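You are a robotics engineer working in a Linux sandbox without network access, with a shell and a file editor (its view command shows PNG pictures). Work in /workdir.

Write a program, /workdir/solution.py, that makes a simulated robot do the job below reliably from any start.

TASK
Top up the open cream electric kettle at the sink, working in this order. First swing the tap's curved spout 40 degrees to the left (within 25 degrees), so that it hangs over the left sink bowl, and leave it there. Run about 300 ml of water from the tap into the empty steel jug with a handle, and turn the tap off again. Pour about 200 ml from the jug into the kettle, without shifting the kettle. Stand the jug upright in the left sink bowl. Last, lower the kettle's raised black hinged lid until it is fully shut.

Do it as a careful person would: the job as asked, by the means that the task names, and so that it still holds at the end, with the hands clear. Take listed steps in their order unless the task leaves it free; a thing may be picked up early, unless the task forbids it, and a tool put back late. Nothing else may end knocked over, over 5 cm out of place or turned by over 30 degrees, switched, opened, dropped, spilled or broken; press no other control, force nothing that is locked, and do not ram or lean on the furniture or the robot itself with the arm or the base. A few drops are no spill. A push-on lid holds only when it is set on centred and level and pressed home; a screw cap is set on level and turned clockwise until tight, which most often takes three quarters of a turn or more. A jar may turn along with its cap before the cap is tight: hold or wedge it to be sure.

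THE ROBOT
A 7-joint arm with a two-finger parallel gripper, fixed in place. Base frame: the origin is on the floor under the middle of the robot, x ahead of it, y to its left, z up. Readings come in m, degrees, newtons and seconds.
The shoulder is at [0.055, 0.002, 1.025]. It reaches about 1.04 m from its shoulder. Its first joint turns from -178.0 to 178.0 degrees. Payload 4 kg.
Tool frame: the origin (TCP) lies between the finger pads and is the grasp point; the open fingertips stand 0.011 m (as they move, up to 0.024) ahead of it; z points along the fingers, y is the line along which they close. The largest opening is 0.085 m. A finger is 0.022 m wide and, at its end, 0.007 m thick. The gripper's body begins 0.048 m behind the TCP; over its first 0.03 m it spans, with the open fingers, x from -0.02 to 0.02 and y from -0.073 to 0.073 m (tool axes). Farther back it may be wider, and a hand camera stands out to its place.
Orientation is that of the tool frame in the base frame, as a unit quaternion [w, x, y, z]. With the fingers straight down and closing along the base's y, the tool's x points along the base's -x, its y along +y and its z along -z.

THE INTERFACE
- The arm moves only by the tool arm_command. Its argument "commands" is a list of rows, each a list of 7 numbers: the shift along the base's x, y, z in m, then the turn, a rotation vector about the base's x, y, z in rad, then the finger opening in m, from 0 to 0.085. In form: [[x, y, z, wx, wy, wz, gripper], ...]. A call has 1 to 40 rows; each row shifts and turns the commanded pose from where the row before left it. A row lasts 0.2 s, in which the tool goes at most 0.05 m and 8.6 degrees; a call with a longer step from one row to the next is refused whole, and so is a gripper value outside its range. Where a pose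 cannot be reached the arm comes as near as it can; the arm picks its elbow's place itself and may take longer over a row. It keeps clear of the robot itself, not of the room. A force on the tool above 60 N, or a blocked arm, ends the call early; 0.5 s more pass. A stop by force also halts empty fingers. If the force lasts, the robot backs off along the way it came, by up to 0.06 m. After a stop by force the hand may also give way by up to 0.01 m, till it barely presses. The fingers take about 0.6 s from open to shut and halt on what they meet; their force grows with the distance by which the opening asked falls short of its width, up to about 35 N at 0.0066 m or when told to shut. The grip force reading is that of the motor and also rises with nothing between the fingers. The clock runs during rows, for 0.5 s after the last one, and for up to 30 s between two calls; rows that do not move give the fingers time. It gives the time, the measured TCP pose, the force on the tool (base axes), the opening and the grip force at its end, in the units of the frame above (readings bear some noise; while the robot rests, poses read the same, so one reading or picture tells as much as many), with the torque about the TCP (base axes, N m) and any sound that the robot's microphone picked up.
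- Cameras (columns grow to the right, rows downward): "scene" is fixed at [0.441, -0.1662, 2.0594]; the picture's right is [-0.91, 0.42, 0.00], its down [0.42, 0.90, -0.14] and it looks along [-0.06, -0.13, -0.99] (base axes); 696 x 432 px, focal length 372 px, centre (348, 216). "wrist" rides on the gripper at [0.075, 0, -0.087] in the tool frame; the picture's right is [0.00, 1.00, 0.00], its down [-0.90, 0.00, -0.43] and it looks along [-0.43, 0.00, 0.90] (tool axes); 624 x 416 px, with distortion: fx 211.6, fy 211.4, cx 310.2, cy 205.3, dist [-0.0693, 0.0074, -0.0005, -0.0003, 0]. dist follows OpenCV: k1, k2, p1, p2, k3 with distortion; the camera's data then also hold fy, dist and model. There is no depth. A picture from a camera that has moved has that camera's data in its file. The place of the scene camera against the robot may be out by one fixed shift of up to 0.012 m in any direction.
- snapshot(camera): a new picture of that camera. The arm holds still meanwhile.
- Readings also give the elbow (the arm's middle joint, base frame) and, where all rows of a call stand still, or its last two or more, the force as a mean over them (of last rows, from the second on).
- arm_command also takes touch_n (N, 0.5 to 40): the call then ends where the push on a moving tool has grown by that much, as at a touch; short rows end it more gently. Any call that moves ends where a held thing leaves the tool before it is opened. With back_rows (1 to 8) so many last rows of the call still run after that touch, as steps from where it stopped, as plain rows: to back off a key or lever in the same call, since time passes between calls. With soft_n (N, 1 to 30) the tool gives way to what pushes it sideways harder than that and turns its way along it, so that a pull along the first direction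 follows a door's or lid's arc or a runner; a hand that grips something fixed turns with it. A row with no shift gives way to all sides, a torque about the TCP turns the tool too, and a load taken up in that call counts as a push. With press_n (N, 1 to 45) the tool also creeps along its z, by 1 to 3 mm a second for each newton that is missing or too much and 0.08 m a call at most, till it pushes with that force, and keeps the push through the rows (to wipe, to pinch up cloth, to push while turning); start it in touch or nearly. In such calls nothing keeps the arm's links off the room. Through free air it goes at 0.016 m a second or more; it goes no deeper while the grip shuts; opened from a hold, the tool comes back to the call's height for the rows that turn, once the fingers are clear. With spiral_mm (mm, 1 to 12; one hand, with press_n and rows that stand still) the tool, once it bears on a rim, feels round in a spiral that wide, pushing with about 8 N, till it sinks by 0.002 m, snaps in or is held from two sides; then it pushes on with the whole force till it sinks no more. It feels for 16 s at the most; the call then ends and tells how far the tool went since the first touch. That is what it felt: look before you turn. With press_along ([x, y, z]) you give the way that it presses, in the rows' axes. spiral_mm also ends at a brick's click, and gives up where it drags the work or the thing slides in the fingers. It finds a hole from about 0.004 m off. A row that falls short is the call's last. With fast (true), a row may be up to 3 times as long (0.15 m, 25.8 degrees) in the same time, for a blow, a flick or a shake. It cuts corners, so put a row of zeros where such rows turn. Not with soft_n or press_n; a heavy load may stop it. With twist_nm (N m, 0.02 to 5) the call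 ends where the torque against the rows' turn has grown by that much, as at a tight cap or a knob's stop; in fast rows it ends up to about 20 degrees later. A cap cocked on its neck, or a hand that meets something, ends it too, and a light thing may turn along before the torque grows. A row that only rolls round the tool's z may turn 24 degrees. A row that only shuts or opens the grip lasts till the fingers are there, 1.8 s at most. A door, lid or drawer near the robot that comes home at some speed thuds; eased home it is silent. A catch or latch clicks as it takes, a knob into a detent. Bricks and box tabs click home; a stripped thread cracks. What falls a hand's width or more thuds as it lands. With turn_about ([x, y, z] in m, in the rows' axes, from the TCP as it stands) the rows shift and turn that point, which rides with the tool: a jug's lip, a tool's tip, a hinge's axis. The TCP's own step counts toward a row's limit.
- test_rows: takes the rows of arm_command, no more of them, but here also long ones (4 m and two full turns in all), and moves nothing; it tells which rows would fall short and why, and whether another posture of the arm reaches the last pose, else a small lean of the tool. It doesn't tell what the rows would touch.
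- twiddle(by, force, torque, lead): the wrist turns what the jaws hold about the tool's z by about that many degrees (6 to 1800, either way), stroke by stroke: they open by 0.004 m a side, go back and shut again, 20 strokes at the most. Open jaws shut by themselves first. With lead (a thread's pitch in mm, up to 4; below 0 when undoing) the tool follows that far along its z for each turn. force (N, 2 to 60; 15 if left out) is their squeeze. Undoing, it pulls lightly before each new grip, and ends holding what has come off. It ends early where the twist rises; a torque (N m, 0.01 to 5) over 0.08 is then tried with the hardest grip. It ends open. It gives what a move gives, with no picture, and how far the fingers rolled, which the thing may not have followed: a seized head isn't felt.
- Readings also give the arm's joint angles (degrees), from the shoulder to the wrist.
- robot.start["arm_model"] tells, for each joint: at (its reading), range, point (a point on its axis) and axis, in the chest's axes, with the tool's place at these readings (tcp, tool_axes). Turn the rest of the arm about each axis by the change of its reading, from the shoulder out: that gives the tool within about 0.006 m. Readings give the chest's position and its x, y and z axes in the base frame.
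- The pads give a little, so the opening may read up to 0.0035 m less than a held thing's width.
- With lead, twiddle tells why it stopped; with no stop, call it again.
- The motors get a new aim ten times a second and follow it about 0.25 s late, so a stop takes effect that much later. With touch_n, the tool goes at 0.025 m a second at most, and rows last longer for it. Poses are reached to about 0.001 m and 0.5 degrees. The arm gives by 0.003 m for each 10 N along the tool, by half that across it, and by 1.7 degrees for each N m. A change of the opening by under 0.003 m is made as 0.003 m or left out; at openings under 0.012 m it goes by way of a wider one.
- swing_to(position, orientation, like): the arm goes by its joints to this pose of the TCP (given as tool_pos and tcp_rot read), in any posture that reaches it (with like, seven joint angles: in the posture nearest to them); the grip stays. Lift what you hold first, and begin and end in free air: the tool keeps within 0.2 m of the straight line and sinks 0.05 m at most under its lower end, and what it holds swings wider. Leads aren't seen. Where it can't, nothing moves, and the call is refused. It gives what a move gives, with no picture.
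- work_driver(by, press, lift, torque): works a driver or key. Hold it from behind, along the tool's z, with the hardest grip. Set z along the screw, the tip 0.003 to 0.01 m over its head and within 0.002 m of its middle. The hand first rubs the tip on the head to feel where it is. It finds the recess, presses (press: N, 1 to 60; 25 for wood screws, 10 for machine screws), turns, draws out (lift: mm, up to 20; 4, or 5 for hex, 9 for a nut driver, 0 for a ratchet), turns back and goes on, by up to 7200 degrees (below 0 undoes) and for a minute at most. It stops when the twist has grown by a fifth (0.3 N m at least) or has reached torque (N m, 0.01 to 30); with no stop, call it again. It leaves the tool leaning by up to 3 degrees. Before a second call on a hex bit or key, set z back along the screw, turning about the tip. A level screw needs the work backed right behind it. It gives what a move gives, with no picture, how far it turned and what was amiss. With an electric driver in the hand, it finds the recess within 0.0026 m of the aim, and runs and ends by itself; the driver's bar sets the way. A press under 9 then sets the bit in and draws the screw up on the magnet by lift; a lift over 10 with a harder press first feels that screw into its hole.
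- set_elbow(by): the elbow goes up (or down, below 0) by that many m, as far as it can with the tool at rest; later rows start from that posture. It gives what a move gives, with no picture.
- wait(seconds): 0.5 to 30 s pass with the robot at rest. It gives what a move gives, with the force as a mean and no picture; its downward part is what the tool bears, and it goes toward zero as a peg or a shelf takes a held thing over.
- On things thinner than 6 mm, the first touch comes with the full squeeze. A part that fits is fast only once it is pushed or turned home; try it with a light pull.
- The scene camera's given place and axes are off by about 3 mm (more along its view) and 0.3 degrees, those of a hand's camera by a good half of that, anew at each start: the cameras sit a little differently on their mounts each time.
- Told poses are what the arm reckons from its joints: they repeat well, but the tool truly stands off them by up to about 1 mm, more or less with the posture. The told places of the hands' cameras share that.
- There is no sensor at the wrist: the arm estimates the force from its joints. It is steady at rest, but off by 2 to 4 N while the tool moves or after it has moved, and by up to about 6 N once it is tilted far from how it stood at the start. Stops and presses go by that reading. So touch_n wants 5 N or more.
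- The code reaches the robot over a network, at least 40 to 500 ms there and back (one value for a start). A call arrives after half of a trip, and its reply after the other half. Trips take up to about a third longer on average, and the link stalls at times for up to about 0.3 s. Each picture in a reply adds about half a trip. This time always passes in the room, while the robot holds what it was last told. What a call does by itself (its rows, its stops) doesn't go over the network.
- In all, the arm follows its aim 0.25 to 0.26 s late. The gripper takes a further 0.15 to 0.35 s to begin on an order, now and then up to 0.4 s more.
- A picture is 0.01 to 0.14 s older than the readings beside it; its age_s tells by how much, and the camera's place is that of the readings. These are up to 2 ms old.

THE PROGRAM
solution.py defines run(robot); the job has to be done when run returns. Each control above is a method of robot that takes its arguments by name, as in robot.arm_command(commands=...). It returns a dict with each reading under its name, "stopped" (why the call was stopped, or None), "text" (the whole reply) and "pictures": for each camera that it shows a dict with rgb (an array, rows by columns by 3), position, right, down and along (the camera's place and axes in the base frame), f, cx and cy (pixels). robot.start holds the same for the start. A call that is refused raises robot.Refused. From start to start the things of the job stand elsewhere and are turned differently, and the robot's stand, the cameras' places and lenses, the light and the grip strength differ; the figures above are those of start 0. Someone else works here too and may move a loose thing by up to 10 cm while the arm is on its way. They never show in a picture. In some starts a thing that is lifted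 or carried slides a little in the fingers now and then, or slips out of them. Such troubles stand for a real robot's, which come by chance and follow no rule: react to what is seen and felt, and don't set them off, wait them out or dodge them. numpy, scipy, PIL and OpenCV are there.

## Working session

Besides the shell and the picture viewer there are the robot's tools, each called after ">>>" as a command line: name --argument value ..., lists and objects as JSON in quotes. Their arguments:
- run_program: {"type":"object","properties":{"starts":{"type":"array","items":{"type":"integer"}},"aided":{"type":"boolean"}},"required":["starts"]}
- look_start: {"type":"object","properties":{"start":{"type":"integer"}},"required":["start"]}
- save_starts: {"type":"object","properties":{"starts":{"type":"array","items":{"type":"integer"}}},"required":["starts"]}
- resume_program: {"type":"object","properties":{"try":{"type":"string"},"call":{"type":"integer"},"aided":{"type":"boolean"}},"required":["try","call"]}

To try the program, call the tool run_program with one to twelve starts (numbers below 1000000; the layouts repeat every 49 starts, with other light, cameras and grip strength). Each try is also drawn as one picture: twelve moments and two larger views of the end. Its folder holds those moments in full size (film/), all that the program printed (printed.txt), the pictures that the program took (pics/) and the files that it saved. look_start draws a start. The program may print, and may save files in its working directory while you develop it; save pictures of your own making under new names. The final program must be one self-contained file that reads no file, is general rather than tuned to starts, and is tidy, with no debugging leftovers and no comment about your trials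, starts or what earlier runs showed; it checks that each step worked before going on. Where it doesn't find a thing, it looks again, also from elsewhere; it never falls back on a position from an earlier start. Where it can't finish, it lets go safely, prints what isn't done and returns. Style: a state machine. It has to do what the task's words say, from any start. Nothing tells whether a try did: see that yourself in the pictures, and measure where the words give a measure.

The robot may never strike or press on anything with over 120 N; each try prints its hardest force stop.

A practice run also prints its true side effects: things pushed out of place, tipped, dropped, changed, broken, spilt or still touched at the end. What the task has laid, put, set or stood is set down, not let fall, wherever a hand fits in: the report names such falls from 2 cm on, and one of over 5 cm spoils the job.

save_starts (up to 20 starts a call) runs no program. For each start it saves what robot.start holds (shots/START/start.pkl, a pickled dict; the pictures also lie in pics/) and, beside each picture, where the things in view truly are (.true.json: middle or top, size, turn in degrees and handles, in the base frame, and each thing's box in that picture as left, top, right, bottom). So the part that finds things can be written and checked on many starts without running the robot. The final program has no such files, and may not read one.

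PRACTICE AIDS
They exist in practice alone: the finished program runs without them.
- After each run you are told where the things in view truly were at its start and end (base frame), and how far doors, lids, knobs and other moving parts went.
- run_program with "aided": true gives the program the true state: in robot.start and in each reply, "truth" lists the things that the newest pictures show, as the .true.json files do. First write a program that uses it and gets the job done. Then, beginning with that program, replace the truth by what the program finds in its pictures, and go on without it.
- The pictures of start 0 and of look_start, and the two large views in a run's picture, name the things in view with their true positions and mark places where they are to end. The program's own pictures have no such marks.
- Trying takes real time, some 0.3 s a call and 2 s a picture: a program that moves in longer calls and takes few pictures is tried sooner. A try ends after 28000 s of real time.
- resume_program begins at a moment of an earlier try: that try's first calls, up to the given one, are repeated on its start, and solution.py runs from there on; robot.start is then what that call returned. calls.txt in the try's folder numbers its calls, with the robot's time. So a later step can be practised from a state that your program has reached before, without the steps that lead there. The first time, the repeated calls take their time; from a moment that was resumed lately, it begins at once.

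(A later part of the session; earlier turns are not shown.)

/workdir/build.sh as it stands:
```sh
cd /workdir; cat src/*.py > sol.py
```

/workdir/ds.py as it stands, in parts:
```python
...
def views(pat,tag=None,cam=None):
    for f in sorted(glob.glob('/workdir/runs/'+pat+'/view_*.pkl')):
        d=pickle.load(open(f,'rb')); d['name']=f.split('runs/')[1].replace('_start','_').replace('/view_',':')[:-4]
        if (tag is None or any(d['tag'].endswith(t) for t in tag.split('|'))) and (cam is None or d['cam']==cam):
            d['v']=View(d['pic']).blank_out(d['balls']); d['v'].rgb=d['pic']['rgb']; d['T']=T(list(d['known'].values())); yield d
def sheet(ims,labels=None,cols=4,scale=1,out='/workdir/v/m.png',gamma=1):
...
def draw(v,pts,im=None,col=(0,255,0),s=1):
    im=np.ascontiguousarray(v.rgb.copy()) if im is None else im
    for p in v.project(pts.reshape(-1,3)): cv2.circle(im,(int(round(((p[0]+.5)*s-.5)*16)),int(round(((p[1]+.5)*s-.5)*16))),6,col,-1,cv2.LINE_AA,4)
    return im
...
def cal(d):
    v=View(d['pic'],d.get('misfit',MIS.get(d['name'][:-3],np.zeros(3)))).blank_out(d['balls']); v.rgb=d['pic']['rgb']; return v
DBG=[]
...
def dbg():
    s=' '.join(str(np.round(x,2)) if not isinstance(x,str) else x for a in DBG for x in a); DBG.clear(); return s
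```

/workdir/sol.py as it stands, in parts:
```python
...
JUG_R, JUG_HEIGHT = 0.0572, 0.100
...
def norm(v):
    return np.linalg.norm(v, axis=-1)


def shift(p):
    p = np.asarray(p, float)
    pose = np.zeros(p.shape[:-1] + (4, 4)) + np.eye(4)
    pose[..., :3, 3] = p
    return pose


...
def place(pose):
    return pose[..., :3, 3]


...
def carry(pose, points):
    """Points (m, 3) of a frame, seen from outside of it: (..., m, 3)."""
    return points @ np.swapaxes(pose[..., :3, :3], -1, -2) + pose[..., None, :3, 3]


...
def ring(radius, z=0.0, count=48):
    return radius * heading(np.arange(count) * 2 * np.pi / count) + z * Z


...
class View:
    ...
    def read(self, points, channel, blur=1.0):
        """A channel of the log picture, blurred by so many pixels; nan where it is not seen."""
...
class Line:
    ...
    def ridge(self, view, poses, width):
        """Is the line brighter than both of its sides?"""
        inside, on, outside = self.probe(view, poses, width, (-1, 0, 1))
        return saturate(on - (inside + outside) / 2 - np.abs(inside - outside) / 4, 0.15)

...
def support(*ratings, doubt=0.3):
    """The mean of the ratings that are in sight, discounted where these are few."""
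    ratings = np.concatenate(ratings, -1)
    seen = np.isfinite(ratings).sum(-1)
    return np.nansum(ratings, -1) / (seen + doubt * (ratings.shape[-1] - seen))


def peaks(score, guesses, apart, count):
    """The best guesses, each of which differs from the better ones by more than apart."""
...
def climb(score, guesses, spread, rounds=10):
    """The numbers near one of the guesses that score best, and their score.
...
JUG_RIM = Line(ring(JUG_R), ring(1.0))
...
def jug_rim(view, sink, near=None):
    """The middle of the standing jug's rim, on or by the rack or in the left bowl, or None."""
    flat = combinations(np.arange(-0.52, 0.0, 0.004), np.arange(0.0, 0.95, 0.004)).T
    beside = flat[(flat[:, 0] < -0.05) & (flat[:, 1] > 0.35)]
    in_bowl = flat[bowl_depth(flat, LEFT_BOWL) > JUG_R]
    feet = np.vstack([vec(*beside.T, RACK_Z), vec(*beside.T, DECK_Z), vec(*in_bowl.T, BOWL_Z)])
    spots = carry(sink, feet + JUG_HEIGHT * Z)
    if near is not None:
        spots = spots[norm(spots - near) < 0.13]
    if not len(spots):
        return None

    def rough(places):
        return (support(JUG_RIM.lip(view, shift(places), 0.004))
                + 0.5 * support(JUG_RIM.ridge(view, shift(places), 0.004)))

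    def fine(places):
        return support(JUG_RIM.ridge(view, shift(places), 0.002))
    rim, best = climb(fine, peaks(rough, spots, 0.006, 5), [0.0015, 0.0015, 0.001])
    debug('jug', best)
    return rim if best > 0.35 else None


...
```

>>> run_program --starts '[308,309,310,311,312,313,314,315,316,317,318,319]' --aided true

```text
start 308: the program ran to its end; ended at 356 s after 138 calls; force stops 0; side effects: none; picture: runs/028_start308/film.png
truly, at the start (base frame, m): tap spout middle [0.495, -0.62, 1.193], turned to 0.0 degrees (shut 0.0, open 75.0); steel jug middle [0.816, -0.041, 0.96], turned 95.0 degrees; kettle middle [0.182, -0.659, 0.743], turned 110.0 degrees; left sink bowl top [0.509, -0.346, 0.645], turned -135.0 degrees; kettle lid middle [0.174, -0.639, 0.901], turned to 81.8 degrees (shut 0.0, open 82.0)
truly, at the end (base frame, m): tap spout middle [0.557, -0.598, 1.193], turned to -40.4 degrees (shut 0.0, open 75.0); steel jug middle [0.542, -0.385, 0.695], turned 121.0 degrees; kettle middle [0.182, -0.659, 0.743], turned 110.0 degrees; left sink bowl top [0.509, -0.346, 0.645], turned -135.0 degrees; kettle lid middle [0.191, -0.686, 0.844], turned to -0.0 degrees (shut 0.0, open 82.0); kettle switch middle [0.264, -0.603, 0.667], turned to 0.0 degrees (shut 0.0, open 14.0); washing-up liquid bottle middle [0.474, -0.851, 1.01], turned -129.0 degrees; tap lever middle [0.511, -0.676, 0.967], turned to -0.0 degrees (shut 0.0, open 50.0); bottle cap middle [0.474, -0.851, 1.13], turned -129.0 degrees
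truly, parts that move: tap spout turns from 0 (shut) to 75 (open) degrees: 0 at the start, -40.4 to 0 on the way, -40.4 at the end; kettle lid turns from 0 (shut) to 82 (open) degrees: 81.8 at the start, -0 to 81.8 on the way, -0 at the end; spray head turns from 0 (shut) to 30 (open) degrees: 10 at the start, 10 to 10.2 on the way, 10.2 at the end; teal tongs arm turns from -3 (shut) to 4 (open) degrees: -3 at the start, -3 to -3 on the way, -3 at the end; tongs arm turns from 0 (shut) to 20 (open) degrees: -0 at the start, -0 to -0 on the way, -0 at the end; tap lever turns from 0 (shut) to 50 (open) degrees: 0 at the start, 0 to 16 on the way, -0 at the end; kettle switch turns from 0 (shut) to 14 (open) degrees: 0 at the start, 0 to 0 on the way, 0 at the end
Trying to pick up the jug: the jug is not where it was.
Trying to stand the jug in the left bowl: the jug is not where it was.
Trying to shut the lid: a move fell short (None).
Trying to find the jug: found no clear way to the open.
Trying to find the jug: found no clear way to the open.
Trying to find the jug: found no clear way to the open.
Trying to find the jug: found no clear way to the open.
Trying to find the jug: found no clear way to the open.
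Trying to find the jug: found no clear way to the open.
Trying to find the jug: found no clear way to the open.
Ran about 307 ml and poured about 203 ml.
Not done: shut the lid.

start 309: the program ran to its end; ended at 354 s after 116 calls; force stops 0; side effects: none; picture: runs/028_start309/film.png
truly, at the start (base frame, m): tap spout middle [0.46, -0.584, 1.193], turned to 0.0 degrees (shut 0.0, open 75.0); steel jug middle [0.865, 0.063, 0.96], turned -16.0 degrees; kettle middle [0.228, -0.593, 0.743], turned -68.0 degrees; left sink bowl top [0.474, -0.311, 0.645], turned -135.0 degrees; kettle lid middle [0.237, -0.613, 0.901], turned to 81.8 degrees (shut 0.0, open 82.0)
truly, at the end (base frame, m): tap spout middle [0.521, -0.563, 1.193], turned to -40.2 degrees (shut 0.0, open 75.0); steel jug middle [0.474, -0.328, 0.695], turned -25.0 degrees; kettle middle [0.228, -0.593, 0.743], turned -68.0 degrees; kettle lid middle [0.218, -0.567, 0.844], turned to -0.0 degrees (shut 0.0, open 82.0); tap lever middle [0.476, -0.641, 0.967], turned to -0.0 degrees (shut 0.0, open 50.0); spray head middle [0.527, -0.434, 1.056], turned to 10.0 degrees (shut 0.0, open 30.0); washing-up liquid bottle middle [0.5, -0.754, 1.01], turned -129.0 degrees; kettle switch middle [0.148, -0.652, 0.667], turned to 0.0 degrees (shut 0.0, open 14.0); bottle cap middle [0.5, -0.754, 1.13], turned -129.0 degrees
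truly, parts that move: tap spout turns from 0 (shut) to 75 (open) degrees: 0 at the start, -40.2 to 0.2 on the way, -40.2 at the end; kettle lid turns from 0 (shut) to 82 (open) degrees: 81.8 at the start, -0 to 81.8 on the way, -0 at the end; spray head turns from 0 (shut) to 30 (open) degrees: 10 at the start, 10 to 10 on the way, 10 at the end; tap lever turns from 0 (shut) to 50 (open) degrees: 0 at the start, 0 to 16.8 on the way, -0 at the end; teal tongs arm turns from -3 (shut) to 4 (open) degrees: -3 at the start, -3 to -3 on the way, -3 at the end; tongs arm turns from 0 (shut) to 20 (open) degrees: -0 at the start, -0 to -0 on the way, -0 at the end; kettle switch turns from 0 (shut) to 14 (open) degrees: 0 at the start, 0 to 0 on the way, 0 at the end
Ran about 307 ml and poured about 186 ml.
The job is done.

start 310: the program ran to its end; ended at 316 s after 121 calls; force stops 0; side effects: none; picture: runs/028_start310/film.png
truly, at the start (base frame, m): tap spout middle [0.425, -0.549, 1.193], turned to 0.0 degrees (shut 0.0, open 75.0); steel jug middle [0.815, 0.092, 0.96], turned 84.0 degrees; kettle middle [0.095, -0.531, 0.743], turned 87.0 degrees; left sink bowl top [0.438, -0.276, 0.645], turned -135.0 degrees; kettle lid middle [0.096, -0.51, 0.901], turned to 81.8 degrees (shut 0.0, open 82.0)
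truly, at the end (base frame, m): tap spout middle [0.485, -0.528, 1.193], turned to -39.9 degrees (shut 0.0, open 75.0); steel jug middle [0.456, -0.313, 0.695], turned 82.0 degrees; kettle middle [0.095, -0.531, 0.743], turned 87.0 degrees; left sink bowl top [0.438, -0.276, 0.645], turned -135.0 degrees; kettle lid middle [0.093, -0.559, 0.844], turned to -0.0 degrees (shut 0.0, open 82.0); tap lever middle [0.44, -0.606, 0.967], turned to -0.0 degrees (shut 0.0, open 50.0); kettle switch middle [0.193, -0.513, 0.667], turned to 0.0 degrees (shut 0.0, open 14.0); spray head middle [0.49, -0.398, 1.056], turned to 10.0 degrees (shut 0.0, open 30.0); washing-up liquid bottle middle [0.459, -0.725, 1.01], turned -129.0 degrees; bottle cap middle [0.459, -0.725, 1.13], turned -129.0 degrees
truly, parts that move: tap spout turns from 0 (shut) to 75 (open) degrees: 0 at the start, -39.9 to 0.6 on the way, -39.9 at the end; kettle lid turns from 0 (shut) to 82 (open) degrees: 81.8 at the start, -0 to 81.8 on the way, -0 at the end; spray head turns from 0 (shut) to 30 (open) degrees: 10 at the start, 10 to 10 on the way, 10 at the end; tap lever turns from 0 (shut) to 50 (open) degrees: 0 at the start, 0 to 16.9 on the way, -0 at the end; teal tongs arm turns from -3 (shut) to 4 (open) degrees: -3 at the start, -3 to -3 on the way, -3 at the end; tongs arm turns from 0 (shut) to 20 (open) degrees: -0 at the start, -0 to -0 on the way, -0 at the end; kettle switch turns from 0 (shut) to 14 (open) degrees: 0 at the start, 0 to 0 on the way, 0 at the end
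Ran about 312 ml and poured about 190 ml.
The job is done.

start 311: the program ran to its end; ended at 351 s after 125 calls; force stops 0; side effects: none; picture: runs/028_start311/film.png
truly, at the start (base frame, m): tap spout middle [0.425, -0.62, 1.193], turned to 0.0 degrees (shut 0.0, open 75.0); steel jug middle [0.773, -0.012, 0.96], turned -103.0 degrees; kettle middle [0.057, -0.649, 0.743], turned 120.0 degrees; left sink bowl top [0.438, -0.346, 0.645], turned -135.0 degrees; kettle lid middle [0.045, -0.63, 0.901], turned to 81.8 degrees (shut 0.0, open 82.0)
truly, at the end (base frame, m): tap spout middle [0.485, -0.598, 1.193], turned to -39.9 degrees (shut 0.0, open 75.0); steel jug middle [0.477, -0.37, 0.695], turned 172.0 degrees; kettle middle [0.057, -0.649, 0.743], turned 120.0 degrees; left sink bowl top [0.438, -0.346, 0.645], turned -135.0 degrees; kettle lid middle [0.07, -0.673, 0.844], turned to -0.0 degrees (shut 0.0, open 82.0); kettle switch middle [0.129, -0.58, 0.667], turned to 0.0 degrees (shut 0.0, open 14.0); tap lever middle [0.44, -0.676, 0.967], turned to -0.0 degrees (shut 0.0, open 50.0); washing-up liquid bottle middle [0.459, -0.795, 1.01], turned -129.0 degrees; bottle cap middle [0.459, -0.795, 1.13], turned -129.0 degrees; spray head middle [0.491, -0.469, 1.056], turned to 9.9 degrees (shut 0.0, open 30.0)
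truly, parts that move: tap spout turns from 0 (shut) to 75 (open) degrees: 0 at the start, -39.9 to 0.3 on the way, -39.9 at the end; kettle lid turns from 0 (shut) to 82 (open) degrees: 81.8 at the start, -0 to 81.8 on the way, -0 at the end; spray head turns from 0 (shut) to 30 (open) degrees: 10 at the start, 9.9 to 10 on the way, 9.9 at the end; tap lever turns from 0 (shut) to 50 (open) degrees: 0 at the start, 0 to 16.7 on the way, -0 at the end; teal tongs arm turns from -3 (shut) to 4 (open) degrees: -3 at the start, -3 to -3 on the way, -3 at the end; tongs arm turns from 0 (shut) to 20 (open) degrees: -0 at the start, -0 to -0 on the way, -0 at the end; kettle switch turns from 0 (shut) to 14 (open) degrees: 0 at the start, 0 to 0 on the way, 0 at the end
Trying to pick up the jug: the jug has moved.
Ran about 297 ml and poured about 195 ml.
The job is done.

start 312: the program ran to its end; ended at 326 s after 128 calls; force stops 0; side effects: none; picture: runs/028_start312/film.png
truly, at the start (base frame, m): tap spout middle [0.46, -0.584, 1.193], turned to 0.0 degrees (shut 0.0, open 75.0); steel jug middle [0.874, 0.018, 0.96], turned 32.0 degrees; kettle middle [0.257, -0.654, 0.743], turned 132.0 degrees; left sink bowl top [0.474, -0.311, 0.645], turned -135.0 degrees; kettle lid middle [0.242, -0.638, 0.901], turned to 81.8 degrees (shut 0.0, open 82.0)
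truly, at the end (base frame, m): tap spout middle [0.521, -0.563, 1.193], turned to -40.1 degrees (shut 0.0, open 75.0); steel jug middle [0.455, -0.356, 0.695], turned -27.0 degrees; kettle middle [0.257, -0.654, 0.743], turned 132.0 degrees; left sink bowl top [0.474, -0.311, 0.645], turned -135.0 degrees; kettle lid middle [0.276, -0.675, 0.844], turned to -0.0 degrees (shut 0.0, open 82.0); tap lever middle [0.476, -0.641, 0.967], turned to -0.0 degrees (shut 0.0, open 50.0); washing-up liquid bottle middle [0.495, -0.759, 1.01], turned -129.0 degrees; bottle cap middle [0.495, -0.759, 1.13], turned -129.0 degrees; spray head middle [0.527, -0.433, 1.056], turned to 10.0 degrees (shut 0.0, open 30.0); kettle switch middle [0.313, -0.571, 0.667], turned to 0.0 degrees (shut 0.0, open 14.0)
truly, parts that move: tap spout turns from 0 (shut) to 75 (open) degrees: 0 at the start, -40.1 to 0 on the way, -40.1 at the end; kettle lid turns from 0 (shut) to 82 (open) degrees: 81.8 at the start, -0 to 81.8 on the way, -0 at the end; spray head turns from 0 (shut) to 30 (open) degrees: 10 at the start, 10 to 10 on the way, 10 at the end; teal tongs arm turns from -3 (shut) to 4 (open) degrees: -3 at the start, -3 to -3 on the way, -3 at the end; tap lever turns from 0 (shut) to 50 (open) degrees: 0 at the start, 0 to 16.3 on the way, -0 at the end; tongs arm turns from 0 (shut) to 20 (open) degrees: -0 at the start, -0 to -0 on the way, -0 at the end; kettle switch turns from 0 (shut) to 14 (open) degrees: 0 at the start, 0 to 0 on the way, 0 at the end
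Ran about 297 ml and poured about 207 ml.
The job is done.

start 313: the program ran to its end; ended at 326 s after 124 calls; force stops 0; side effects: none; picture: runs/028_start313/film.png
truly, at the start (base frame, m): tap spout middle [0.46, -0.584, 1.193], turned to 0.0 degrees (shut 0.0, open 75.0); steel jug middle [0.66, -0.086, 0.96], turned 162.0 degrees; kettle middle [0.118, -0.603, 0.743], turned -49.0 degrees; left sink bowl top [0.474, -0.311, 0.645], turned -135.0 degrees; kettle lid middle [0.132, -0.619, 0.901], turned to 81.8 degrees (shut 0.0, open 82.0)
truly, at the end (base frame, m): tap spout middle [0.521, -0.563, 1.193], turned to -39.9 degrees (shut 0.0, open 75.0); steel jug middle [0.512, -0.331, 0.695], turned 178.0 degrees; kettle middle [0.118, -0.603, 0.743], turned -49.0 degrees; left sink bowl top [0.474, -0.311, 0.645], turned -135.0 degrees; kettle lid middle [0.1, -0.581, 0.844], turned to -0.0 degrees (shut 0.0, open 82.0); kettle switch middle [0.061, -0.685, 0.667], turned to 0.0 degrees (shut 0.0, open 14.0); tap lever middle [0.476, -0.641, 0.967], turned to -0.0 degrees (shut 0.0, open 50.0); spray head middle [0.526, -0.433, 1.056], turned to 10.0 degrees (shut 0.0, open 30.0)
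truly, parts that move: tap spout turns from 0 (shut) to 75 (open) degrees: 0 at the start, -39.9 to 0 on the way, -39.9 at the end; kettle lid turns from 0 (shut) to 82 (open) degrees: 81.8 at the start, -0 to 81.8 on the way, -0 at the end; spray head turns from 0 (shut) to 30 (open) degrees: 10 at the start, 10 to 10 on the way, 10 at the end; teal tongs arm turns from -3 (shut) to 4 (open) degrees: -3 at the start, -3 to -3 on the way, -3 at the end; tap lever turns from 0 (shut) to 50 (open) degrees: 0 at the start, 0 to 16.4 on the way, -0 at the end; tongs arm turns from 0 (shut) to 20 (open) degrees: -0 at the start, -0 to -0 on the way, -0 at the end; kettle switch turns from 0 (shut) to 14 (open) degrees: 0 at the start, 0 to 0 on the way, 0 at the end
Ran about 296 ml and poured about 204 ml.
The job is done.

start 314: the program ran to its end; ended at 375 s after 122 calls; force stops 0; side effects: none; picture: runs/028_start314/film.png
truly, at the start (base frame, m): tap spout middle [0.389, -0.584, 1.193], turned to 0.0 degrees (shut 0.0, open 75.0); steel jug middle [0.678, -0.059, 0.96], turned 155.0 degrees; kettle middle [0.155, -0.674, 0.743], turned 116.0 degrees; left sink bowl top [0.403, -0.311, 0.645], turned -135.0 degrees; kettle lid middle [0.145, -0.655, 0.901], turned to 81.8 degrees (shut 0.0, open 82.0); drain tray middle [0.742, -0.124, 0.923], turned -130.0 degrees
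truly, at the end (base frame, m): tap spout middle [0.451, -0.563, 1.193], turned to -40.5 degrees (shut 0.0, open 75.0); steel jug middle [0.441, -0.344, 0.695], turned 136.0 degrees; kettle middle [0.155, -0.674, 0.743], turned 115.0 degrees; left sink bowl top [0.403, -0.311, 0.645], turned -135.0 degrees; kettle lid middle [0.166, -0.7, 0.844], turned to -0.0 degrees (shut 0.0, open 82.0); tap lever middle [0.405, -0.641, 0.967], turned to -0.0 degrees (shut 0.0, open 50.0); washing-up liquid bottle middle [0.378, -0.806, 1.01], turned -129.0 degrees; bottle cap middle [0.378, -0.806, 1.13], turned -129.0 degrees; kettle switch middle [0.232, -0.611, 0.667], turned to 0.0 degrees (shut 0.0, open 14.0); spray head middle [0.458, -0.434, 1.056], turned to 10.0 degrees (shut 0.0, open 30.0)
truly, parts that move: tap spout turns from 0 (shut) to 75 (open) degrees: 0 at the start, -40.5 to 0 on the way, -40.5 at the end; kettle lid turns from 0 (shut) to 82 (open) degrees: 81.8 at the start, -0 to 81.8 on the way, -0 at the end; spray head turns from 0 (shut) to 30 (open) degrees: 10 at the start, 10 to 10 on the way, 10 at the end; teal tongs arm turns from -3 (shut) to 4 (open) degrees: -3 at the start, -3 to -3 on the way, -3 at the end; tongs arm turns from 0 (shut) to 20 (open) degrees: -0 at the start, -0 to -0 on the way, -0 at the end; tap lever turns from 0 (shut) to 50 (open) degrees: 0 at the start, 0 to 16.4 on the way, -0 at the end; kettle switch turns from 0 (shut) to 14 (open) degrees: 0 at the start, 0 to 0 on the way, 0 at the end
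Trying to shut the lid: a move fell short (None).
Trying to find the jug: found no clear way to the open.
Trying to find the jug: found no clear way to the open.
Trying to find the jug: found no clear way to the open.
Trying to find the jug: found no clear way to the open.
Trying to find the jug: found no clear way to the open.
Trying to find the jug: found no clear way to the open.
Trying to find the jug: found no clear way to the open.
Ran about 300 ml and poured about 193 ml.
Not done: shut the lid.

start 315: the program ran to its end; ended at 312 s after 116 calls; force stops 0; side effects: none; picture: runs/028_start315/film.png
truly, at the start (base frame, m): tap spout middle [0.495, -0.62, 1.193], turned to 0.0 degrees (shut 0.0, open 75.0); steel jug middle [0.697, -0.148, 0.96], turned 171.0 degrees; kettle middle [0.235, -0.571, 0.743], turned 156.0 degrees; left sink bowl top [0.509, -0.346, 0.645], turned -135.0 degrees; kettle lid middle [0.215, -0.563, 0.901], turned to 82.0 degrees (shut 0.0, open 82.0)
truly, at the end (base frame, m): tap spout middle [0.557, -0.598, 1.193], turned to -40.5 degrees (shut 0.0, open 75.0); steel jug middle [0.549, -0.368, 0.695], turned 172.0 degrees; kettle middle [0.235, -0.571, 0.743], turned 156.0 degrees; left sink bowl top [0.509, -0.346, 0.645], turned -135.0 degrees; kettle lid middle [0.26, -0.583, 0.844], turned to -0.0 degrees (shut 0.0, open 82.0); tap lever middle [0.511, -0.676, 0.967], turned to -0.0 degrees (shut 0.0, open 50.0); spray head middle [0.564, -0.469, 1.056], turned to 9.9 degrees (shut 0.0, open 30.0); kettle switch middle [0.252, -0.473, 0.667], turned to 0.0 degrees (shut 0.0, open 14.0); washing-up liquid bottle middle [0.489, -0.837, 1.01], turned -129.0 degrees; bottle cap middle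 [0.489, -0.837, 1.13], turned -129.0 degrees
truly, parts that move: tap spout turns from 0 (shut) to 75 (open) degrees: 0 at the start, -40.5 to 0 on the way, -40.5 at the end; kettle lid turns from 0 (shut) to 82 (open) degrees: 82 at the start, -0 to 82 on the way, -0 at the end; spray head turns from 0 (shut) to 30 (open) degrees: 10 at the start, 9.9 to 10 on the way, 9.9 at the end; teal tongs arm turns from -3 (shut) to 4 (open) degrees: -3 at the start, -3 to -3 on the way, -3 at the end; tongs arm turns from 0 (shut) to 20 (open) degrees: -0 at the start, -0 to -0 on the way, -0 at the end; tap lever turns from 0 (shut) to 50 (open) degrees: 0 at the start, 0 to 16.8 on the way, -0 at the end; kettle switch turns from 0 (shut) to 14 (open) degrees: 0 at the start, 0 to 0 on the way, 0 at the end
Ran about 293 ml and poured about 196 ml.
The job is done.

start 316: the program ran to its end; ended at 323 s after 118 calls; force stops 0; side effects: none; picture: runs/028_start316/film.png
truly, at the start (base frame, m): tap spout middle [0.389, -0.584, 1.193], turned to 0.0 degrees (shut 0.0, open 75.0); steel jug middle [0.739, 0.009, 0.96], turned -132.0 degrees; kettle middle [0.215, -0.698, 0.743], turned 61.0 degrees; left sink bowl top [0.403, -0.311, 0.645], turned -135.0 degrees; kettle lid middle [0.225, -0.679, 0.901], turned to 81.8 degrees (shut 0.0, open 82.0); drain tray middle [0.785, -0.083, 0.923], turned -130.0 degrees; pastry brush middle [0.825, -0.179, 0.924], turned -52.0 degrees; teal tongs arm middle [0.752, -0.287, 1.048], turned to -3.0 degrees (shut -3.0, open 4.0); teal tongs middle [0.773, -0.291, 1.043], turned 158.0 degrees; melon baller middle [0.814, -0.273, 0.987], turned -112.0 degrees; serving spoon middle [0.834, -0.269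, 1.012], turned -120.0 degrees; tongs arm middle [0.779, -0.324, 1.064], turned to -0.0 degrees (shut 0.0, open 20.0); nylon ladle middle [0.795, -0.319, 0.992], turned -55.0 degrees; enamel pot middle [0.915, -0.148, 0.966], turned -135.0 degrees; utensil pot middle [0.823, -0.302, 0.969], turned -136.0 degrees; steel tongs middle [0.748, -0.361, 1.056], turned -130.0 degrees
truly, at the end (base frame, m): tap spout middle [0.45, -0.563, 1.193], turned to -40.0 degrees (shut 0.0, open 75.0); steel jug middle [0.434, -0.33, 0.695], turned -172.0 degrees; kettle middle [0.215, -0.698, 0.743], turned 61.0 degrees; left sink bowl top [0.403, -0.311, 0.645], turned -135.0 degrees; kettle lid middle [0.202, -0.723, 0.844], turned to -0.0 degrees (shut 0.0, open 82.0); tap lever middle [0.405, -0.641, 0.967], turned to -0.0 degrees (shut 0.0, open 50.0); washing-up liquid bottle middle [0.419, -0.765, 1.01], turned -129.0 degrees; kettle switch middle [0.312, -0.724, 0.667], turned to 0.0 degrees (shut 0.0, open 14.0); bottle cap middle [0.419, -0.765, 1.13], turned -129.0 degrees; spray head middle [0.456, -0.433, 1.056], turned to 10.0 degrees (shut 0.0, open 30.0)
truly, parts that move: tap spout turns from 0 (shut) to 75 (open) degrees: 0 at the start, -40.1 to 0 on the way, -40 at the end; kettle lid turns from 0 (shut) to 82 (open) degrees: 81.8 at the start, -0 to 81.8 on the way, -0 at the end; teal tongs arm turns from -3 (shut) to 4 (open) degrees: -3 at the start, -3 to -3 on the way, -3 at the end; tongs arm turns from 0 (shut) to 20 (open) degrees: -0 at the start, -0 to -0 on the way, -0 at the end; spray head turns from 0 (shut) to 30 (open) degrees: 10 at the start, 10 to 10 on the way, 10 at the end; tap lever turns from 0 (shut) to 50 (open) degrees: 0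 at the start, 0 to 16.3 on the way, -0 at the end; kettle switch turns from 0 (shut) to 14 (open) degrees: 0 at the start, 0 to 0 on the way, 0 at the end
Trying to shut the lid: a move fell short (None).
Trying to find the jug: found no clear way to the open.
Trying to find the jug: found no clear way to the open.
Trying to find the jug: found no clear way to the open.
Trying to find the jug: found no clear way to the open.
Trying to find the jug: found no clear way to the open.
Trying to find the jug: found no clear way to the open.
Trying to find the jug: found no clear way to the open.
Ran about 300 ml and poured about 199 ml.
Not done: shut the lid.

start 317: the program ran to its end; ended at 369 s after 129 calls; force stops 0; side effects: none; picture: runs/028_start317/film.png
truly, at the start (base frame, m): tap spout middle [0.425, -0.62, 1.193], turned to 0.0 degrees (shut 0.0, open 75.0); steel jug middle [0.812, -0.027, 0.96], turned 121.0 degrees; kettle middle [0.246, -0.717, 0.743], turned 41.0 degrees; left sink bowl top [0.438, -0.346, 0.645], turned -135.0 degrees; kettle lid middle [0.262, -0.703, 0.901], turned to 81.8 degrees (shut 0.0, open 82.0)
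truly, at the end (base frame, m): tap spout middle [0.486, -0.598, 1.193], turned to -40.2 degrees (shut 0.0, open 75.0); steel jug middle [0.465, -0.384, 0.695], turned 131.0 degrees; kettle middle [0.246, -0.717, 0.743], turned 41.0 degrees; left sink bowl top [0.438, -0.346, 0.645], turned -135.0 degrees; kettle lid middle [0.224, -0.736, 0.844], turned to -0.0 degrees (shut 0.0, open 82.0); tap lever middle [0.44, -0.676, 0.967], turned to -0.0 degrees (shut 0.0, open 50.0); washing-up liquid bottle middle [0.449, -0.805, 1.01], turned -129.0 degrees; bottle cap middle [0.449, -0.805, 1.13], turned -129.0 degrees; spray head middle [0.492, -0.469, 1.056], turned to 10.0 degrees (shut 0.0, open 30.0); kettle switch middle [0.327, -0.774, 0.667], turned to 0.0 degrees (shut 0.0, open 14.0)
truly, parts that move: tap spout turns from 0 (shut) to 75 (open) degrees: 0 at the start, -40.2 to 0.1 on the way, -40.2 at the end; kettle lid turns from 0 (shut) to 82 (open) degrees: 81.8 at the start, -0 to 81.8 on the way, -0 at the end; spray head turns from 0 (shut) to 30 (open) degrees: 10 at the start, 10 to 10 on the way, 10 at the end; tap lever turns from 0 (shut) to 50 (open) degrees: 0 at the start, 0 to 16.7 on the way, -0 at the end; teal tongs arm turns from -3 (shut) to 4 (open) degrees: -3 at the start, -3 to -3 on the way, -3 at the end; tongs arm turns from 0 (shut) to 20 (open) degrees: -0 at the start, -0 to -0 on the way, -0 at the end; kettle switch turns from 0 (shut) to 14 (open) degrees: 0 at the start, 0 to 0 on the way, 0 at the end
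Trying to pick up the jug: the jug has moved.
Ran about 300 ml and poured about 195 ml.
The job is done.

start 318: the program ran to its end; ended at 336 s after 116 calls; force stops 0; side effects: none; picture: runs/028_start318/film.png
truly, at the start (base frame, m): tap spout middle [0.495, -0.62, 1.193], turned to 0.0 degrees (shut 0.0, open 75.0); steel jug middle [0.642, -0.189, 0.96], turned 131.0 degrees; kettle middle [0.15, -0.64, 0.743], turned 107.0 degrees; left sink bowl top [0.509, -0.346, 0.645], turned -135.0 degrees; kettle lid middle [0.143, -0.619, 0.901], turned to 81.8 degrees (shut 0.0, open 82.0)
truly, at the end (base frame, m): tap spout middle [0.556, -0.598, 1.193], turned to -40.1 degrees (shut 0.0, open 75.0); steel jug middle [0.536, -0.383, 0.695], turned 115.0 degrees; kettle middle [0.15, -0.64, 0.743], turned 107.0 degrees; left sink bowl top [0.509, -0.346, 0.645], turned -135.0 degrees; kettle lid middle [0.158, -0.666, 0.844], turned to -0.0 degrees (shut 0.0, open 82.0); tap lever middle [0.511, -0.676, 0.967], turned to -0.0 degrees (shut 0.0, open 50.0); kettle switch middle [0.236, -0.589, 0.667], turned to 0.0 degrees (shut 0.0, open 14.0); washing-up liquid bottle middle [0.478, -0.847, 1.01], turned -129.0 degrees; bottle cap middle [0.478, -0.847, 1.13], turned -129.0 degrees; spray head middle [0.562, -0.469, 1.056], turned to 10.0 degrees (shut 0.0, open 30.0)
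truly, parts that move: tap spout turns from 0 (shut) to 75 (open) degrees: 0 at the start, -40.1 to 0.1 on the way, -40.1 at the end; kettle lid turns from 0 (shut) to 82 (open) degrees: 81.8 at the start, -0 to 81.8 on the way, -0 at the end; spray head turns from 0 (shut) to 30 (open) degrees: 10 at the start, 10 to 10 on the way, 10 at the end; teal tongs arm turns from -3 (shut) to 4 (open) degrees: -3 at the start, -3 to -3 on the way, -3 at the end; tongs arm turns from 0 (shut) to 20 (open) degrees: -0 at the start, -0 to -0 on the way, -0 at the end; tap lever turns from 0 (shut) to 50 (open) degrees: 0 at the start, 0 to 17 on the way, -0 at the end; kettle switch turns from 0 (shut) to 14 (open) degrees: 0 at the start, 0 to 0 on the way, 0 at the end
Ran about 298 ml and poured about 194 ml.
The job is done.

start 319: the program ran to its end; ended at 363 s after 123 calls; force stops 0; side effects: none; picture: runs/028_start319/film.png
truly, at the start (base frame, m): tap spout middle [0.425, -0.62, 1.193], turned to 0.0 degrees (shut 0.0, open 75.0); steel jug middle [0.64, -0.127, 0.96], turned 21.0 degrees; kettle middle [0.123, -0.588, 0.743], turned -121.0 degrees; left sink bowl top [0.438, -0.346, 0.645], turned -135.0 degrees; kettle lid middle [0.112, -0.606, 0.901], turned to 81.8 degrees (shut 0.0, open 82.0)
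truly, at the end (base frame, m): tap spout middle [0.485, -0.598, 1.193], turned to -39.7 degrees (shut 0.0, open 75.0); steel jug middle [0.444, -0.356, 0.695], turned -38.0 degrees; kettle middle [0.123, -0.588, 0.743], turned -121.0 degrees; left sink bowl top [0.438, -0.346, 0.645], turned -135.0 degrees; kettle lid middle [0.138, -0.564, 0.844], turned to -0.0 degrees (shut 0.0, open 82.0); spray head middle [0.49, -0.469, 1.056], turned to 9.9 degrees (shut 0.0, open 30.0); tap lever middle [0.44, -0.676, 0.967], turned to -0.0 degrees (shut 0.0, open 50.0); kettle switch middle [0.028, -0.558, 0.667], turned to 0.0 degrees (shut 0.0, open 14.0); washing-up liquid bottle middle [0.412, -0.842, 1.01], turned -129.0 degrees
truly, parts that move: tap spout turns from 0 (shut) to 75 (open) degrees: 0 at the start, -39.7 to 0.3 on the way, -39.7 at the end; kettle lid turns from 0 (shut) to 82 (open) degrees: 81.8 at the start, -0 to 81.8 on the way, -0 at the end; spray head turns from 0 (shut) to 30 (open) degrees: 10 at the start, 9.9 to 10 on the way, 9.9 at the end; teal tongs arm turns from -3 (shut) to 4 (open) degrees: -3 at the start, -3 to -3 on the way, -3 at the end; tap lever turns from 0 (shut) to 50 (open) degrees: 0 at the start, 0 to 16.7 on the way, -0 at the end; tongs arm turns from 0 (shut) to 20 (open) degrees: -0 at the start, -0 to -0 on the way, -0 at the end; kettle switch turns from 0 (shut) to 14 (open) degrees: 0 at the start, 0 to 0 on the way, 0 at the end
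Ran about 300 ml and poured about 203 ml.
The job is done.
```

```bash
cd /workdir; for s in 308 314 316; do tail -5 runs/028_start$s/log.txt | cut -c1-330; done; grep -B6 -A8 '^!!' runs/028_start308/dbg.txt | cut -c1-170 | head -60
```

```text
134 arm_command 17.7s {'commands': '40 rows gap 0.000', 'touch_n': 12} time: 346.1 | tool_pos: [0.1651, -0.6932, 0.9148] | force: [-0.5, 0.0, -0.1] | finger_gap: 0.0 | gripper_force: 31.5 | joint angles: [-82.2, 60.2, 1.7, 31.8, -4.0, 84.0, 13.0] | heard: click
135 arm_command 5.2s {'commands': '8 rows gap 0.000', 'touch_n': 12} time: 348.4 | tool_pos: [0.1717, -0.7111, 0.8864] | force: [-0.7, 2.4, -0.9] | finger_gap: 0.0 | gripper_force: 31.3 | joint angles: [-81.9, 65.6, 1.9, 25.1, -4.3, 85.3, 12.6]
136 arm_command 6.7s {'commands': '17 rows gap 0.000', 'touch_n': 7} time: 351.3 | tool_pos: [0.1715, -0.7111, 0.8739] | force: [-0.9, 1.7, 1.4] | finger_gap: 0.0 | gripper_force: 31.4 | joint angles: [-81.9, 65.8, 1.9, 26.9, -4.3, 83.3, 12.7] | stopped in row 10: the force on the tool changed by as much as was asked; the comman
137 arm_command 4.9s {'commands': '8 rows gap 0.000'} time: 353.7 | tool_pos: [0.1718, -0.7099, 0.9565] | force: [0.3, 1.4, 0.6] | finger_gap: 0.0 | gripper_force: 31.1 | joint angles: [-82.0, 69.9, 6.9, 2.1, -9.2, 103.6, 11.4] | out of reach, approached as far as the arm can: row 7 (row 7: joint 4 at its end (1 is at the should
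138 arm_command 3.3s {'commands': '3 rows gap 0.085'} time: 355.9 | tool_pos: [0.1717, -0.7098, 0.9561] | force: [0.3, 1.4, 0.6] | mean force: [0.26, 1.5, 0.65] | finger_gap: 0.0848 | gripper_force: 0.1 | joint angles: [-82.0, 69.9, 6.8, 2.1, -9.1, 103.6, 11.4]
118 arm_command 20.0s {'commands': '40 rows gap 0.000', 'touch_n': 12} time: 364.2 | tool_pos: [0.1935, -0.6793, 0.9137] | force: [0.7, -0.6, -2.5] | finger_gap: 0.0 | gripper_force: 34.9 | joint angles: [-78.2, 60.1, 3.0, 31.9, -2.5, 85.6, -11.3] | heard: click
119 arm_command 4.7s {'commands': '8 rows gap 0.000', 'touch_n': 12} time: 366.8 | tool_pos: [0.202, -0.6977, 0.8856] | force: [0.8, -0.2, -0.6] | finger_gap: 0.0 | gripper_force: 35.2 | joint angles: [-77.9, 66.1, 3.3, 24.0, -2.9, 87.6, -11.8]
120 arm_command 6.2s {'commands': '17 rows gap 0.000', 'touch_n': 7} time: 369.8 | tool_pos: [0.202, -0.6975, 0.8733] | force: [-1.1, 0.4, 1.4] | finger_gap: 0.0 | gripper_force: 35.7 | joint angles: [-77.9, 66.1, 3.3, 26.2, -2.9, 85.4, -11.8] | stopped in row 10: the force on the tool changed by as much as was asked; the comman
121 arm_command 5.5s {'commands': '8 rows gap 0.000'} time: 372.4 | tool_pos: [0.2015, -0.6964, 0.9499] | force: [0.1, -0.2, 0.3] | finger_gap: 0.0 | gripper_force: 35.6 | joint angles: [-78.5, 70.5, 6.0, 1.9, -5.8, 105.0, -12.4] | out of reach, approached as far as the arm can: row 6 (row 6: joint 4 at its end (1 is at the shou
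122 arm_command 4.2s {'commands': '3 rows gap 0.085'} time: 374.8 | tool_pos: [0.2015, -0.6963, 0.9495] | force: [0.1, -0.1, 0.3] | mean force: [0.13, -0.16, 0.25] | finger_gap: 0.0848 | gripper_force: 0.0 | joint angles: [-78.5, 70.5, 6.0, 1.9, -5.8, 105.0, -12.4]
114 snapshot 2.3s {'camera': 'wrist'} taken
115 arm_command 20.8s {'commands': '40 rows gap 0.000', 'touch_n': 12} time: 315.5 | tool_pos: [0.1813, -0.6986, 0.9208] | force: [-0.1, 2.2, -1.7] | finger_gap: 0.0 | gripper_force: 14.7 | joint angles: [-79.6, 60.7, 0.7, 29.5, 0.6, 84.6, 15.7] | heard: click
116 arm_command 6.0s {'commands': '10 rows gap 0.000', 'touch_n': 12} time: 318.1 | tool_pos: [0.169, -0.7226, 0.886] | force: [-1.5, 0.6, -0.9] | finger_gap: 0.0 | gripper_force: 14.6 | joint angles: [-80.9, 67.5, 0.9, 21.0, 0.3, 86.3, 17.1]
117 arm_command 4.9s {'commands': '17 rows gap 0.000', 'touch_n': 7} time: 320.6 | tool_pos: [0.1688, -0.7225, 0.8742] | force: [-3.2, 0.7, 1.8] | finger_gap: 0.0 | gripper_force: 14.8 | joint angles: [-80.9, 67.4, 1.0, 23.3, 0.3, 84.1, 17.1] | stopped in row 9: the force on the tool changed by as much as was asked; the commande
118 arm_command 4.8s {'commands': '8 rows gap 0.000'} time: 322.8 | tool_pos: [0.1687, -0.7212, 0.942] | force: [-1.7, 1.6, 0.0] | finger_gap: 0.0 | gripper_force: 14.7 | joint angles: [-80.9, 71.2, 4.6, 2.0, -3.3, 101.3, 17.3] | out of reach, approached as far as the arm can: row 6 (row 6: joint 4 at its end (1 is at the should
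view 4 call 18 t=47 w=0.0852 find_jug.look_at wrist  sink [ 1.  1.  0. -0.] jug [-5. -3. -6. 85.] kettle [-0. -3.  0. -1.]
    jug 0.783
    handle 0.838 0.213
== fetch_jug call 18 t=47 in_jug 0 poured 0 flow 38.0 swing 39.9
view 5 call 21 t=54 w=0.0399 fetch_jug.pick_up wrist  sink [ 1.  1.  0. -0.] jug [-1.  2. -2. -0.] kettle [-0. -3.  0. -1.]
    jug 0.211
!! Setback('the jug is not where it was')
== recover call 21 t=54 in_jug 0 poured 0 flow 38.0 swing 39.9
== find_jug call 22 t=56 in_jug 0 poured 0 flow 38.0 swing 39.9
view 6 call 25 t=59 w=0.0852 find_jug.look_at wrist  sink [ 1.  1.  0. -0.] jug [-1.  2. -2. -0.] kettle [-0. -3.  0. -1.]
    jug 0.777
    handle 0.819 0.197
== fetch_jug call 25 t=59 in_jug 0 poured 0 flow 38.0 swing 39.9
view 7 call 28 t=66 w=0.0405 fetch_jug.pick_up wrist  sink [ 1.  1.  0. -0.] jug [-1.  2. -3. -0.] kettle [-0. -3.  0. -1.]
    jug 0.667
--
    held 0.525 [ 3.414 -1.532 -0.587] [0.181 2.515]
== place_jug call 34 t=78 in_jug 0 poured 0 flow 38.0 swing 39.9
view 10 call 36 t=88 w=0.0071 place_jug.bring_jug_low.check_grip wrist  sink [ 1.  1.  0. -0.] jug [ 1. -2.  0. -4.] kettle [-0. -3.  0. -1.]
    held 0.53 [ 2.248 -1.728  0.276] [0.895 2.119]
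view 11 call 41 t=97 w=0.0408 place_jug wrist  sink [ 1.  1.  0. -0.] jug [ 1. -3.  1. -5.] kettle [-0. -3.  0. -1.]
    jug 0.313
!! Setback('the jug is not where it was')
== recover call 41 t=97 in_jug 0 poured 0 flow 38.0 swing 39.9
== find_jug call 41 t=97 in_jug 0 poured 0 flow 38.0 swing 39.9
view 12 call 46 t=107 w=0.0852 find_jug.look_at wrist  sink [ 1.  1.  0. -0.] jug [ 1. -3.  1. -5.] kettle [-0. -3.  0. -1.]
    jug 0.652
    handle 0.449 0.065
== run_water call 46 t=107 in_jug 0 poured 0 flow 38.0 swing 39.9
view 13 call 54 t=128 w=0.0100 run_water scene  sink [ 1.  1.  0. -0.] jug [-2.  1. -2. -1.] kettle [-0. -3.  0. -1.]
    jug 0.165
--
    jug 0.623
== shut_lid call 126 t=320 in_jug 104 poured 203 flow 33.4 swing 39.9
view 30 call 130 t=329 w=0.0852 shut_lid.find_kettle.find_kettle.look_at wrist  sink [ 1.  1.  0. -0.] jug [-0.  2. -2.  3.] kettle [-0. -1.  0.  0.]
    kettle 1.746 0.322
view 31 call 133 t=336 w=0.0000 shut_lid wrist  sink [ 1.  1.  0. -0.] jug [-0.  2. -2.  3.] kettle [-0. -1.  0. -0.]
    kettle 1.857 -1.205
!! Setback('a move fell short (None)')
== recover call 137 t=354 in_jug 104 poured 203 flow 33.4 swing 39.9
== find_jug call 137 t=354 in_jug 104 poured 203 flow 33.4 swing 39.9
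!! NoWay('found no clear way to the open')
== recover call 138 t=356 in_jug 104 poured 203 flow 33.4 swing 39.9
== find_jug call 138 t=356 in_jug 104 poured 203 flow 33.4 swing 39.9
!! NoWay('found no clear way to the open')
== recover call 138 t=356 in_jug 104 poured 203 flow 33.4 swing 39.9
== find_jug call 138 t=356 in_jug 104 poured 203 flow 33.4 swing 39.9
!! NoWay('found no clear way to the open')
== recover call 138 t=356 in_jug 104 poured 203 flow 33.4 swing 39.9
== find_jug call 138 t=356 in_jug 104 poured 203 flow 33.4 swing 39.9
!! NoWay('found no clear way to the open')
== recover call 138 t=356 in_jug 104 poured 203 flow 33.4 swing 39.9
== find_jug call 138 t=356 in_jug 104 poured 203 flow 33.4 swing 39.9
!! NoWay('found no clear way to the open')
== recover call 138 t=356 in_jug 104 poured 203 flow 33.4 swing 39.9
== find_jug call 138 t=356 in_jug 104 poured 203 flow 33.4 swing 39.9
!! NoWay('found no clear way to the open')
== recover call 138 t=356 in_jug 104 poured 203 flow 33.4 swing 39.9
== find_jug call 138 t=356 in_jug 104 poured 203 flow 33.4 swing 39.9
!! NoWay('found no clear way to the open')
```

```bash
cd /workdir; export OMP_NUM_THREADS=1 OPENBLAS_NUM_THREADS=1; cat > t23.py <<'E'
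from ds import *
ims=[];lab=[]
for d in views('028_start308'):
    if d['name'][-2:] not in ('05','11','07'): continue
    v=cal(d); t=place(d['T']['jug'])
    r=jug_rim(v,d['sink'],place(d['jug'])); s=dbg()
    fine=lambda p: support(JUG_RIM.ridge(v,shift(p),0.002))
    p,b=climb(fine,[t],[0.0015,0.0015,0.001])
    print(d['name'],s,'from truth',b,(p-t)*1e3)
    ims.append(draw(v,carry(shift(p),ring(JUG_R))))
sheet(ims,None,2,gamma=0.8)
E
python3 t23.py; cat runs/02[3-8]*/dbg.txt | grep -A1 -E "pick_up wrist|place_jug wrist" | grep "^    jug" | awk '{print $2}' | sort -n | head -30 | tr '\n' ' '
```

```text
028_308:05 jug 0.21 from truth 0.6504111406279773 [ 1.2009  0.6929 -1.9792]
028_308:07 jug 0.67 from truth 0.6667517685308689 [ 1.5269  0.8919 -2.1907]
028_308:11 jug 0.31 from truth 0.6358651417057689 [ 0.9043  0.7293 -2.2135]
0.211 0.254 0.313 0.357 0.411 0.419 0.437 0.444 0.448 0.449 0.45 0.466 0.468 0.494 0.497 0.497 0.498 0.503 0.504 0.505 0.507 0.508 0.51 0.516 0.516 0.517 0.519 0.52 0.521 0.525 
```

View /workdir/v/m.png

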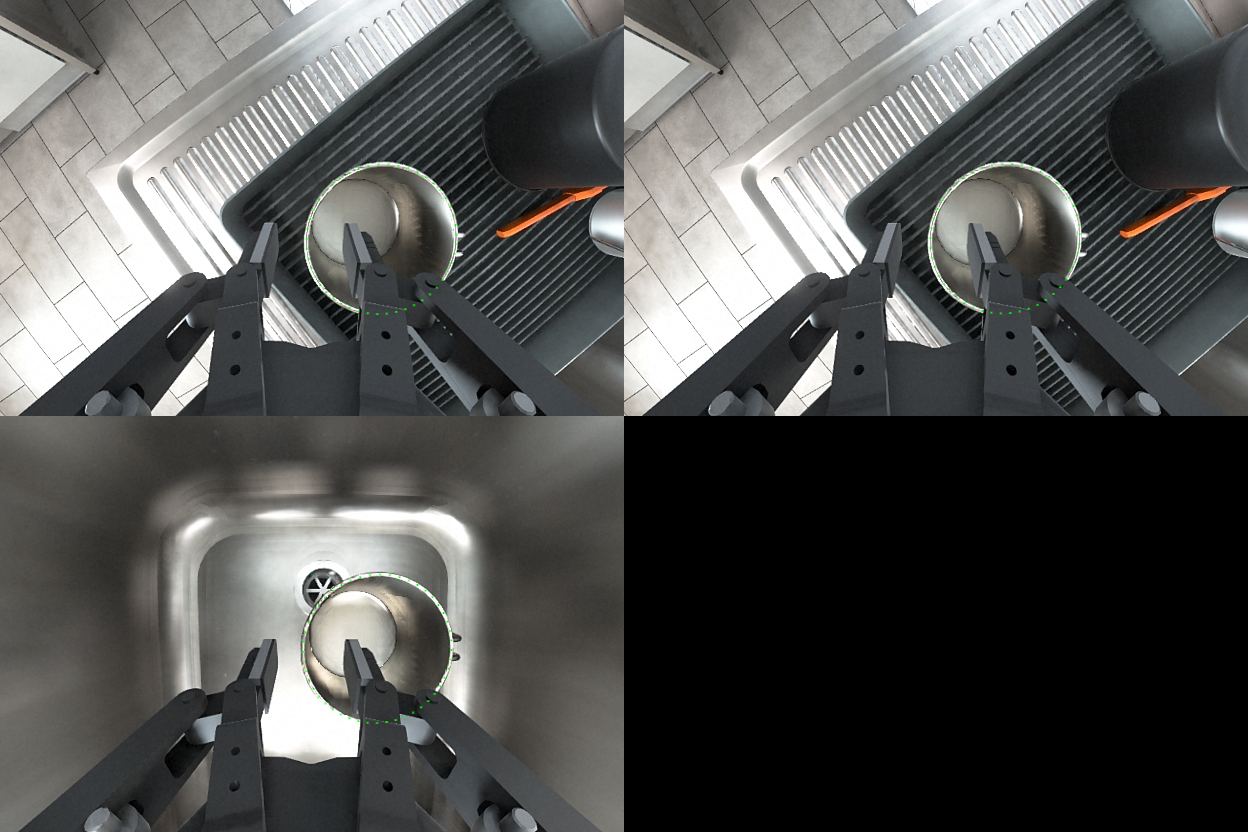

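```bash
cd /workdir; export OMP_NUM_THREADS=1 OPENBLAS_NUM_THREADS=1; cp sol.py sol_old.py; python3 - <<'E'
def sub(f,a,b):
    s=open(f).read(); assert s.count(a)==1,(f,a,s.count(a)); open(f,'w').write(s.replace(a,b))
S='src/b_see.py'
sub(S,'''    rim, best = climb(fine, peaks(rough, spots, 0.006, 5), [0.0015, 0.0015, 0.001])
''','''    guesses = [climb(rough, [spot], [0.002] * 3, 3)[0] for spot in peaks(rough, spots, 0.006, 5)]
    rim, best = climb(fine, guesses + [near] * (near is not None), [0.0015] * 3)
''')
E
sh build.sh; cat > t24.py <<'E'
from ds import *
import sol_old,time
O=[]; sol_old.debug=lambda *a:O.append(a[1])
n=0;T0=T1=0
for d in views(sys.argv[1]):
    tag=d['tag']
    near=tag.endswith(('pick_up','place_jug','standing_readings.look_at','run_water'))
    if not(near or tag.endswith('find_jug.look_at')) or 'jug' not in d['T']: continue
    v=cal(d); t=place(d['T']['jug']); nr=place(d['jug']) if near else None
    t0=time.time(); a=sol_old.jug_rim(v,d['sink'],nr); t1=time.time(); b=jug_rim(v,d['sink'],nr); T0+=t1-t0; T1+=time.time()-t1; sb=DBG[-1][1]; sa=O[-1]; n+=1
    ea,eb=[np.inf if x is None else norm(x-t)*1e3 for x in (a,b)]
    if abs(sa-sb)>0.04 or (eb>8 and np.isfinite(eb)) or (b is None and d['cam']=='wrist'): print(d['name'],tag[-28:],d['cam'],'old %.2f %.0f new %.2f %.0f'%(sa,ea,sb,eb))
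print(n,T0/n,T1/n)
E
(python3 t24.py '02[3-7]*' > v/a.txt & python3 t24.py '028*' > v/b.txt; wait); cat v/a.txt v/b.txt
```

```text
023_204:09 run_water scene old 0.41 12 new 0.41 12
023_204:11 run_water scene old 0.41 16 new 0.41 15
024_209:09 run_water scene old 0.51 10 new 0.51 10
024_209:11 run_water scene old 0.54 9 new 0.54 9
024_211:09 run_water scene old 0.37 12 new 0.37 12
024_214:05 fetch_jug.pick_up wrist old 0.25 inf new 0.25 inf
024_214:12 run_water scene old 0.51 16 new 0.51 15
024_214:14 run_water scene old 0.57 11 new 0.57 12
024_231:09 run_water scene old 0.41 17 new 0.41 17
024_231:11 run_water scene old 0.46 18 new 0.47 19
025_210:10 run_water scene old 0.37 10 new 0.37 10
025_210:12 run_water scene old 0.35 9 new 0.35 9
025_212:10 run_water scene old 0.42 9 new 0.43 9
027_212:10 run_water scene old 0.43 9 new 0.43 9
027_303:12 run_water scene old 0.51 21 new 0.51 21
027_303:14 run_water scene old 0.51 20 new 0.52 22
027_304:10 run_water scene old 0.37 13 new 0.37 13
027_304:12 run_water scene old 0.36 13 new 0.36 13
196 0.4021817701203482 0.486280691866972
028_308:05 fetch_jug.pick_up wrist old 0.21 inf new 0.65 2
028_308:11 place_jug wrist old 0.31 inf new 0.64 3
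028_308:13 run_water scene old 0.17 inf new 0.22 inf
028_309:10 run_water scene old 0.53 17 new 0.53 19
028_309:12 run_water scene old 0.53 12 new 0.54 18
028_311:14 run_water scene old 0.41 9 new 0.41 9
028_313:10 run_water scene old 0.47 10 new 0.47 10
028_313:12 run_water scene old 0.52 10 new 0.52 10
028_314:10 run_water scene old 0.42 13 new 0.42 13
028_314:12 run_water scene old 0.45 13 new 0.45 14
028_316:10 run_water scene old 0.45 10 new 0.45 11
028_316:13 run_water scene old 0.47 11 new 0.47 11
028_318:10 run_water scene old 0.62 19 new 0.62 19
028_318:12 run_water scene old 0.58 19 new 0.58 19
118 0.3426801249132318 0.4278650425248227
```

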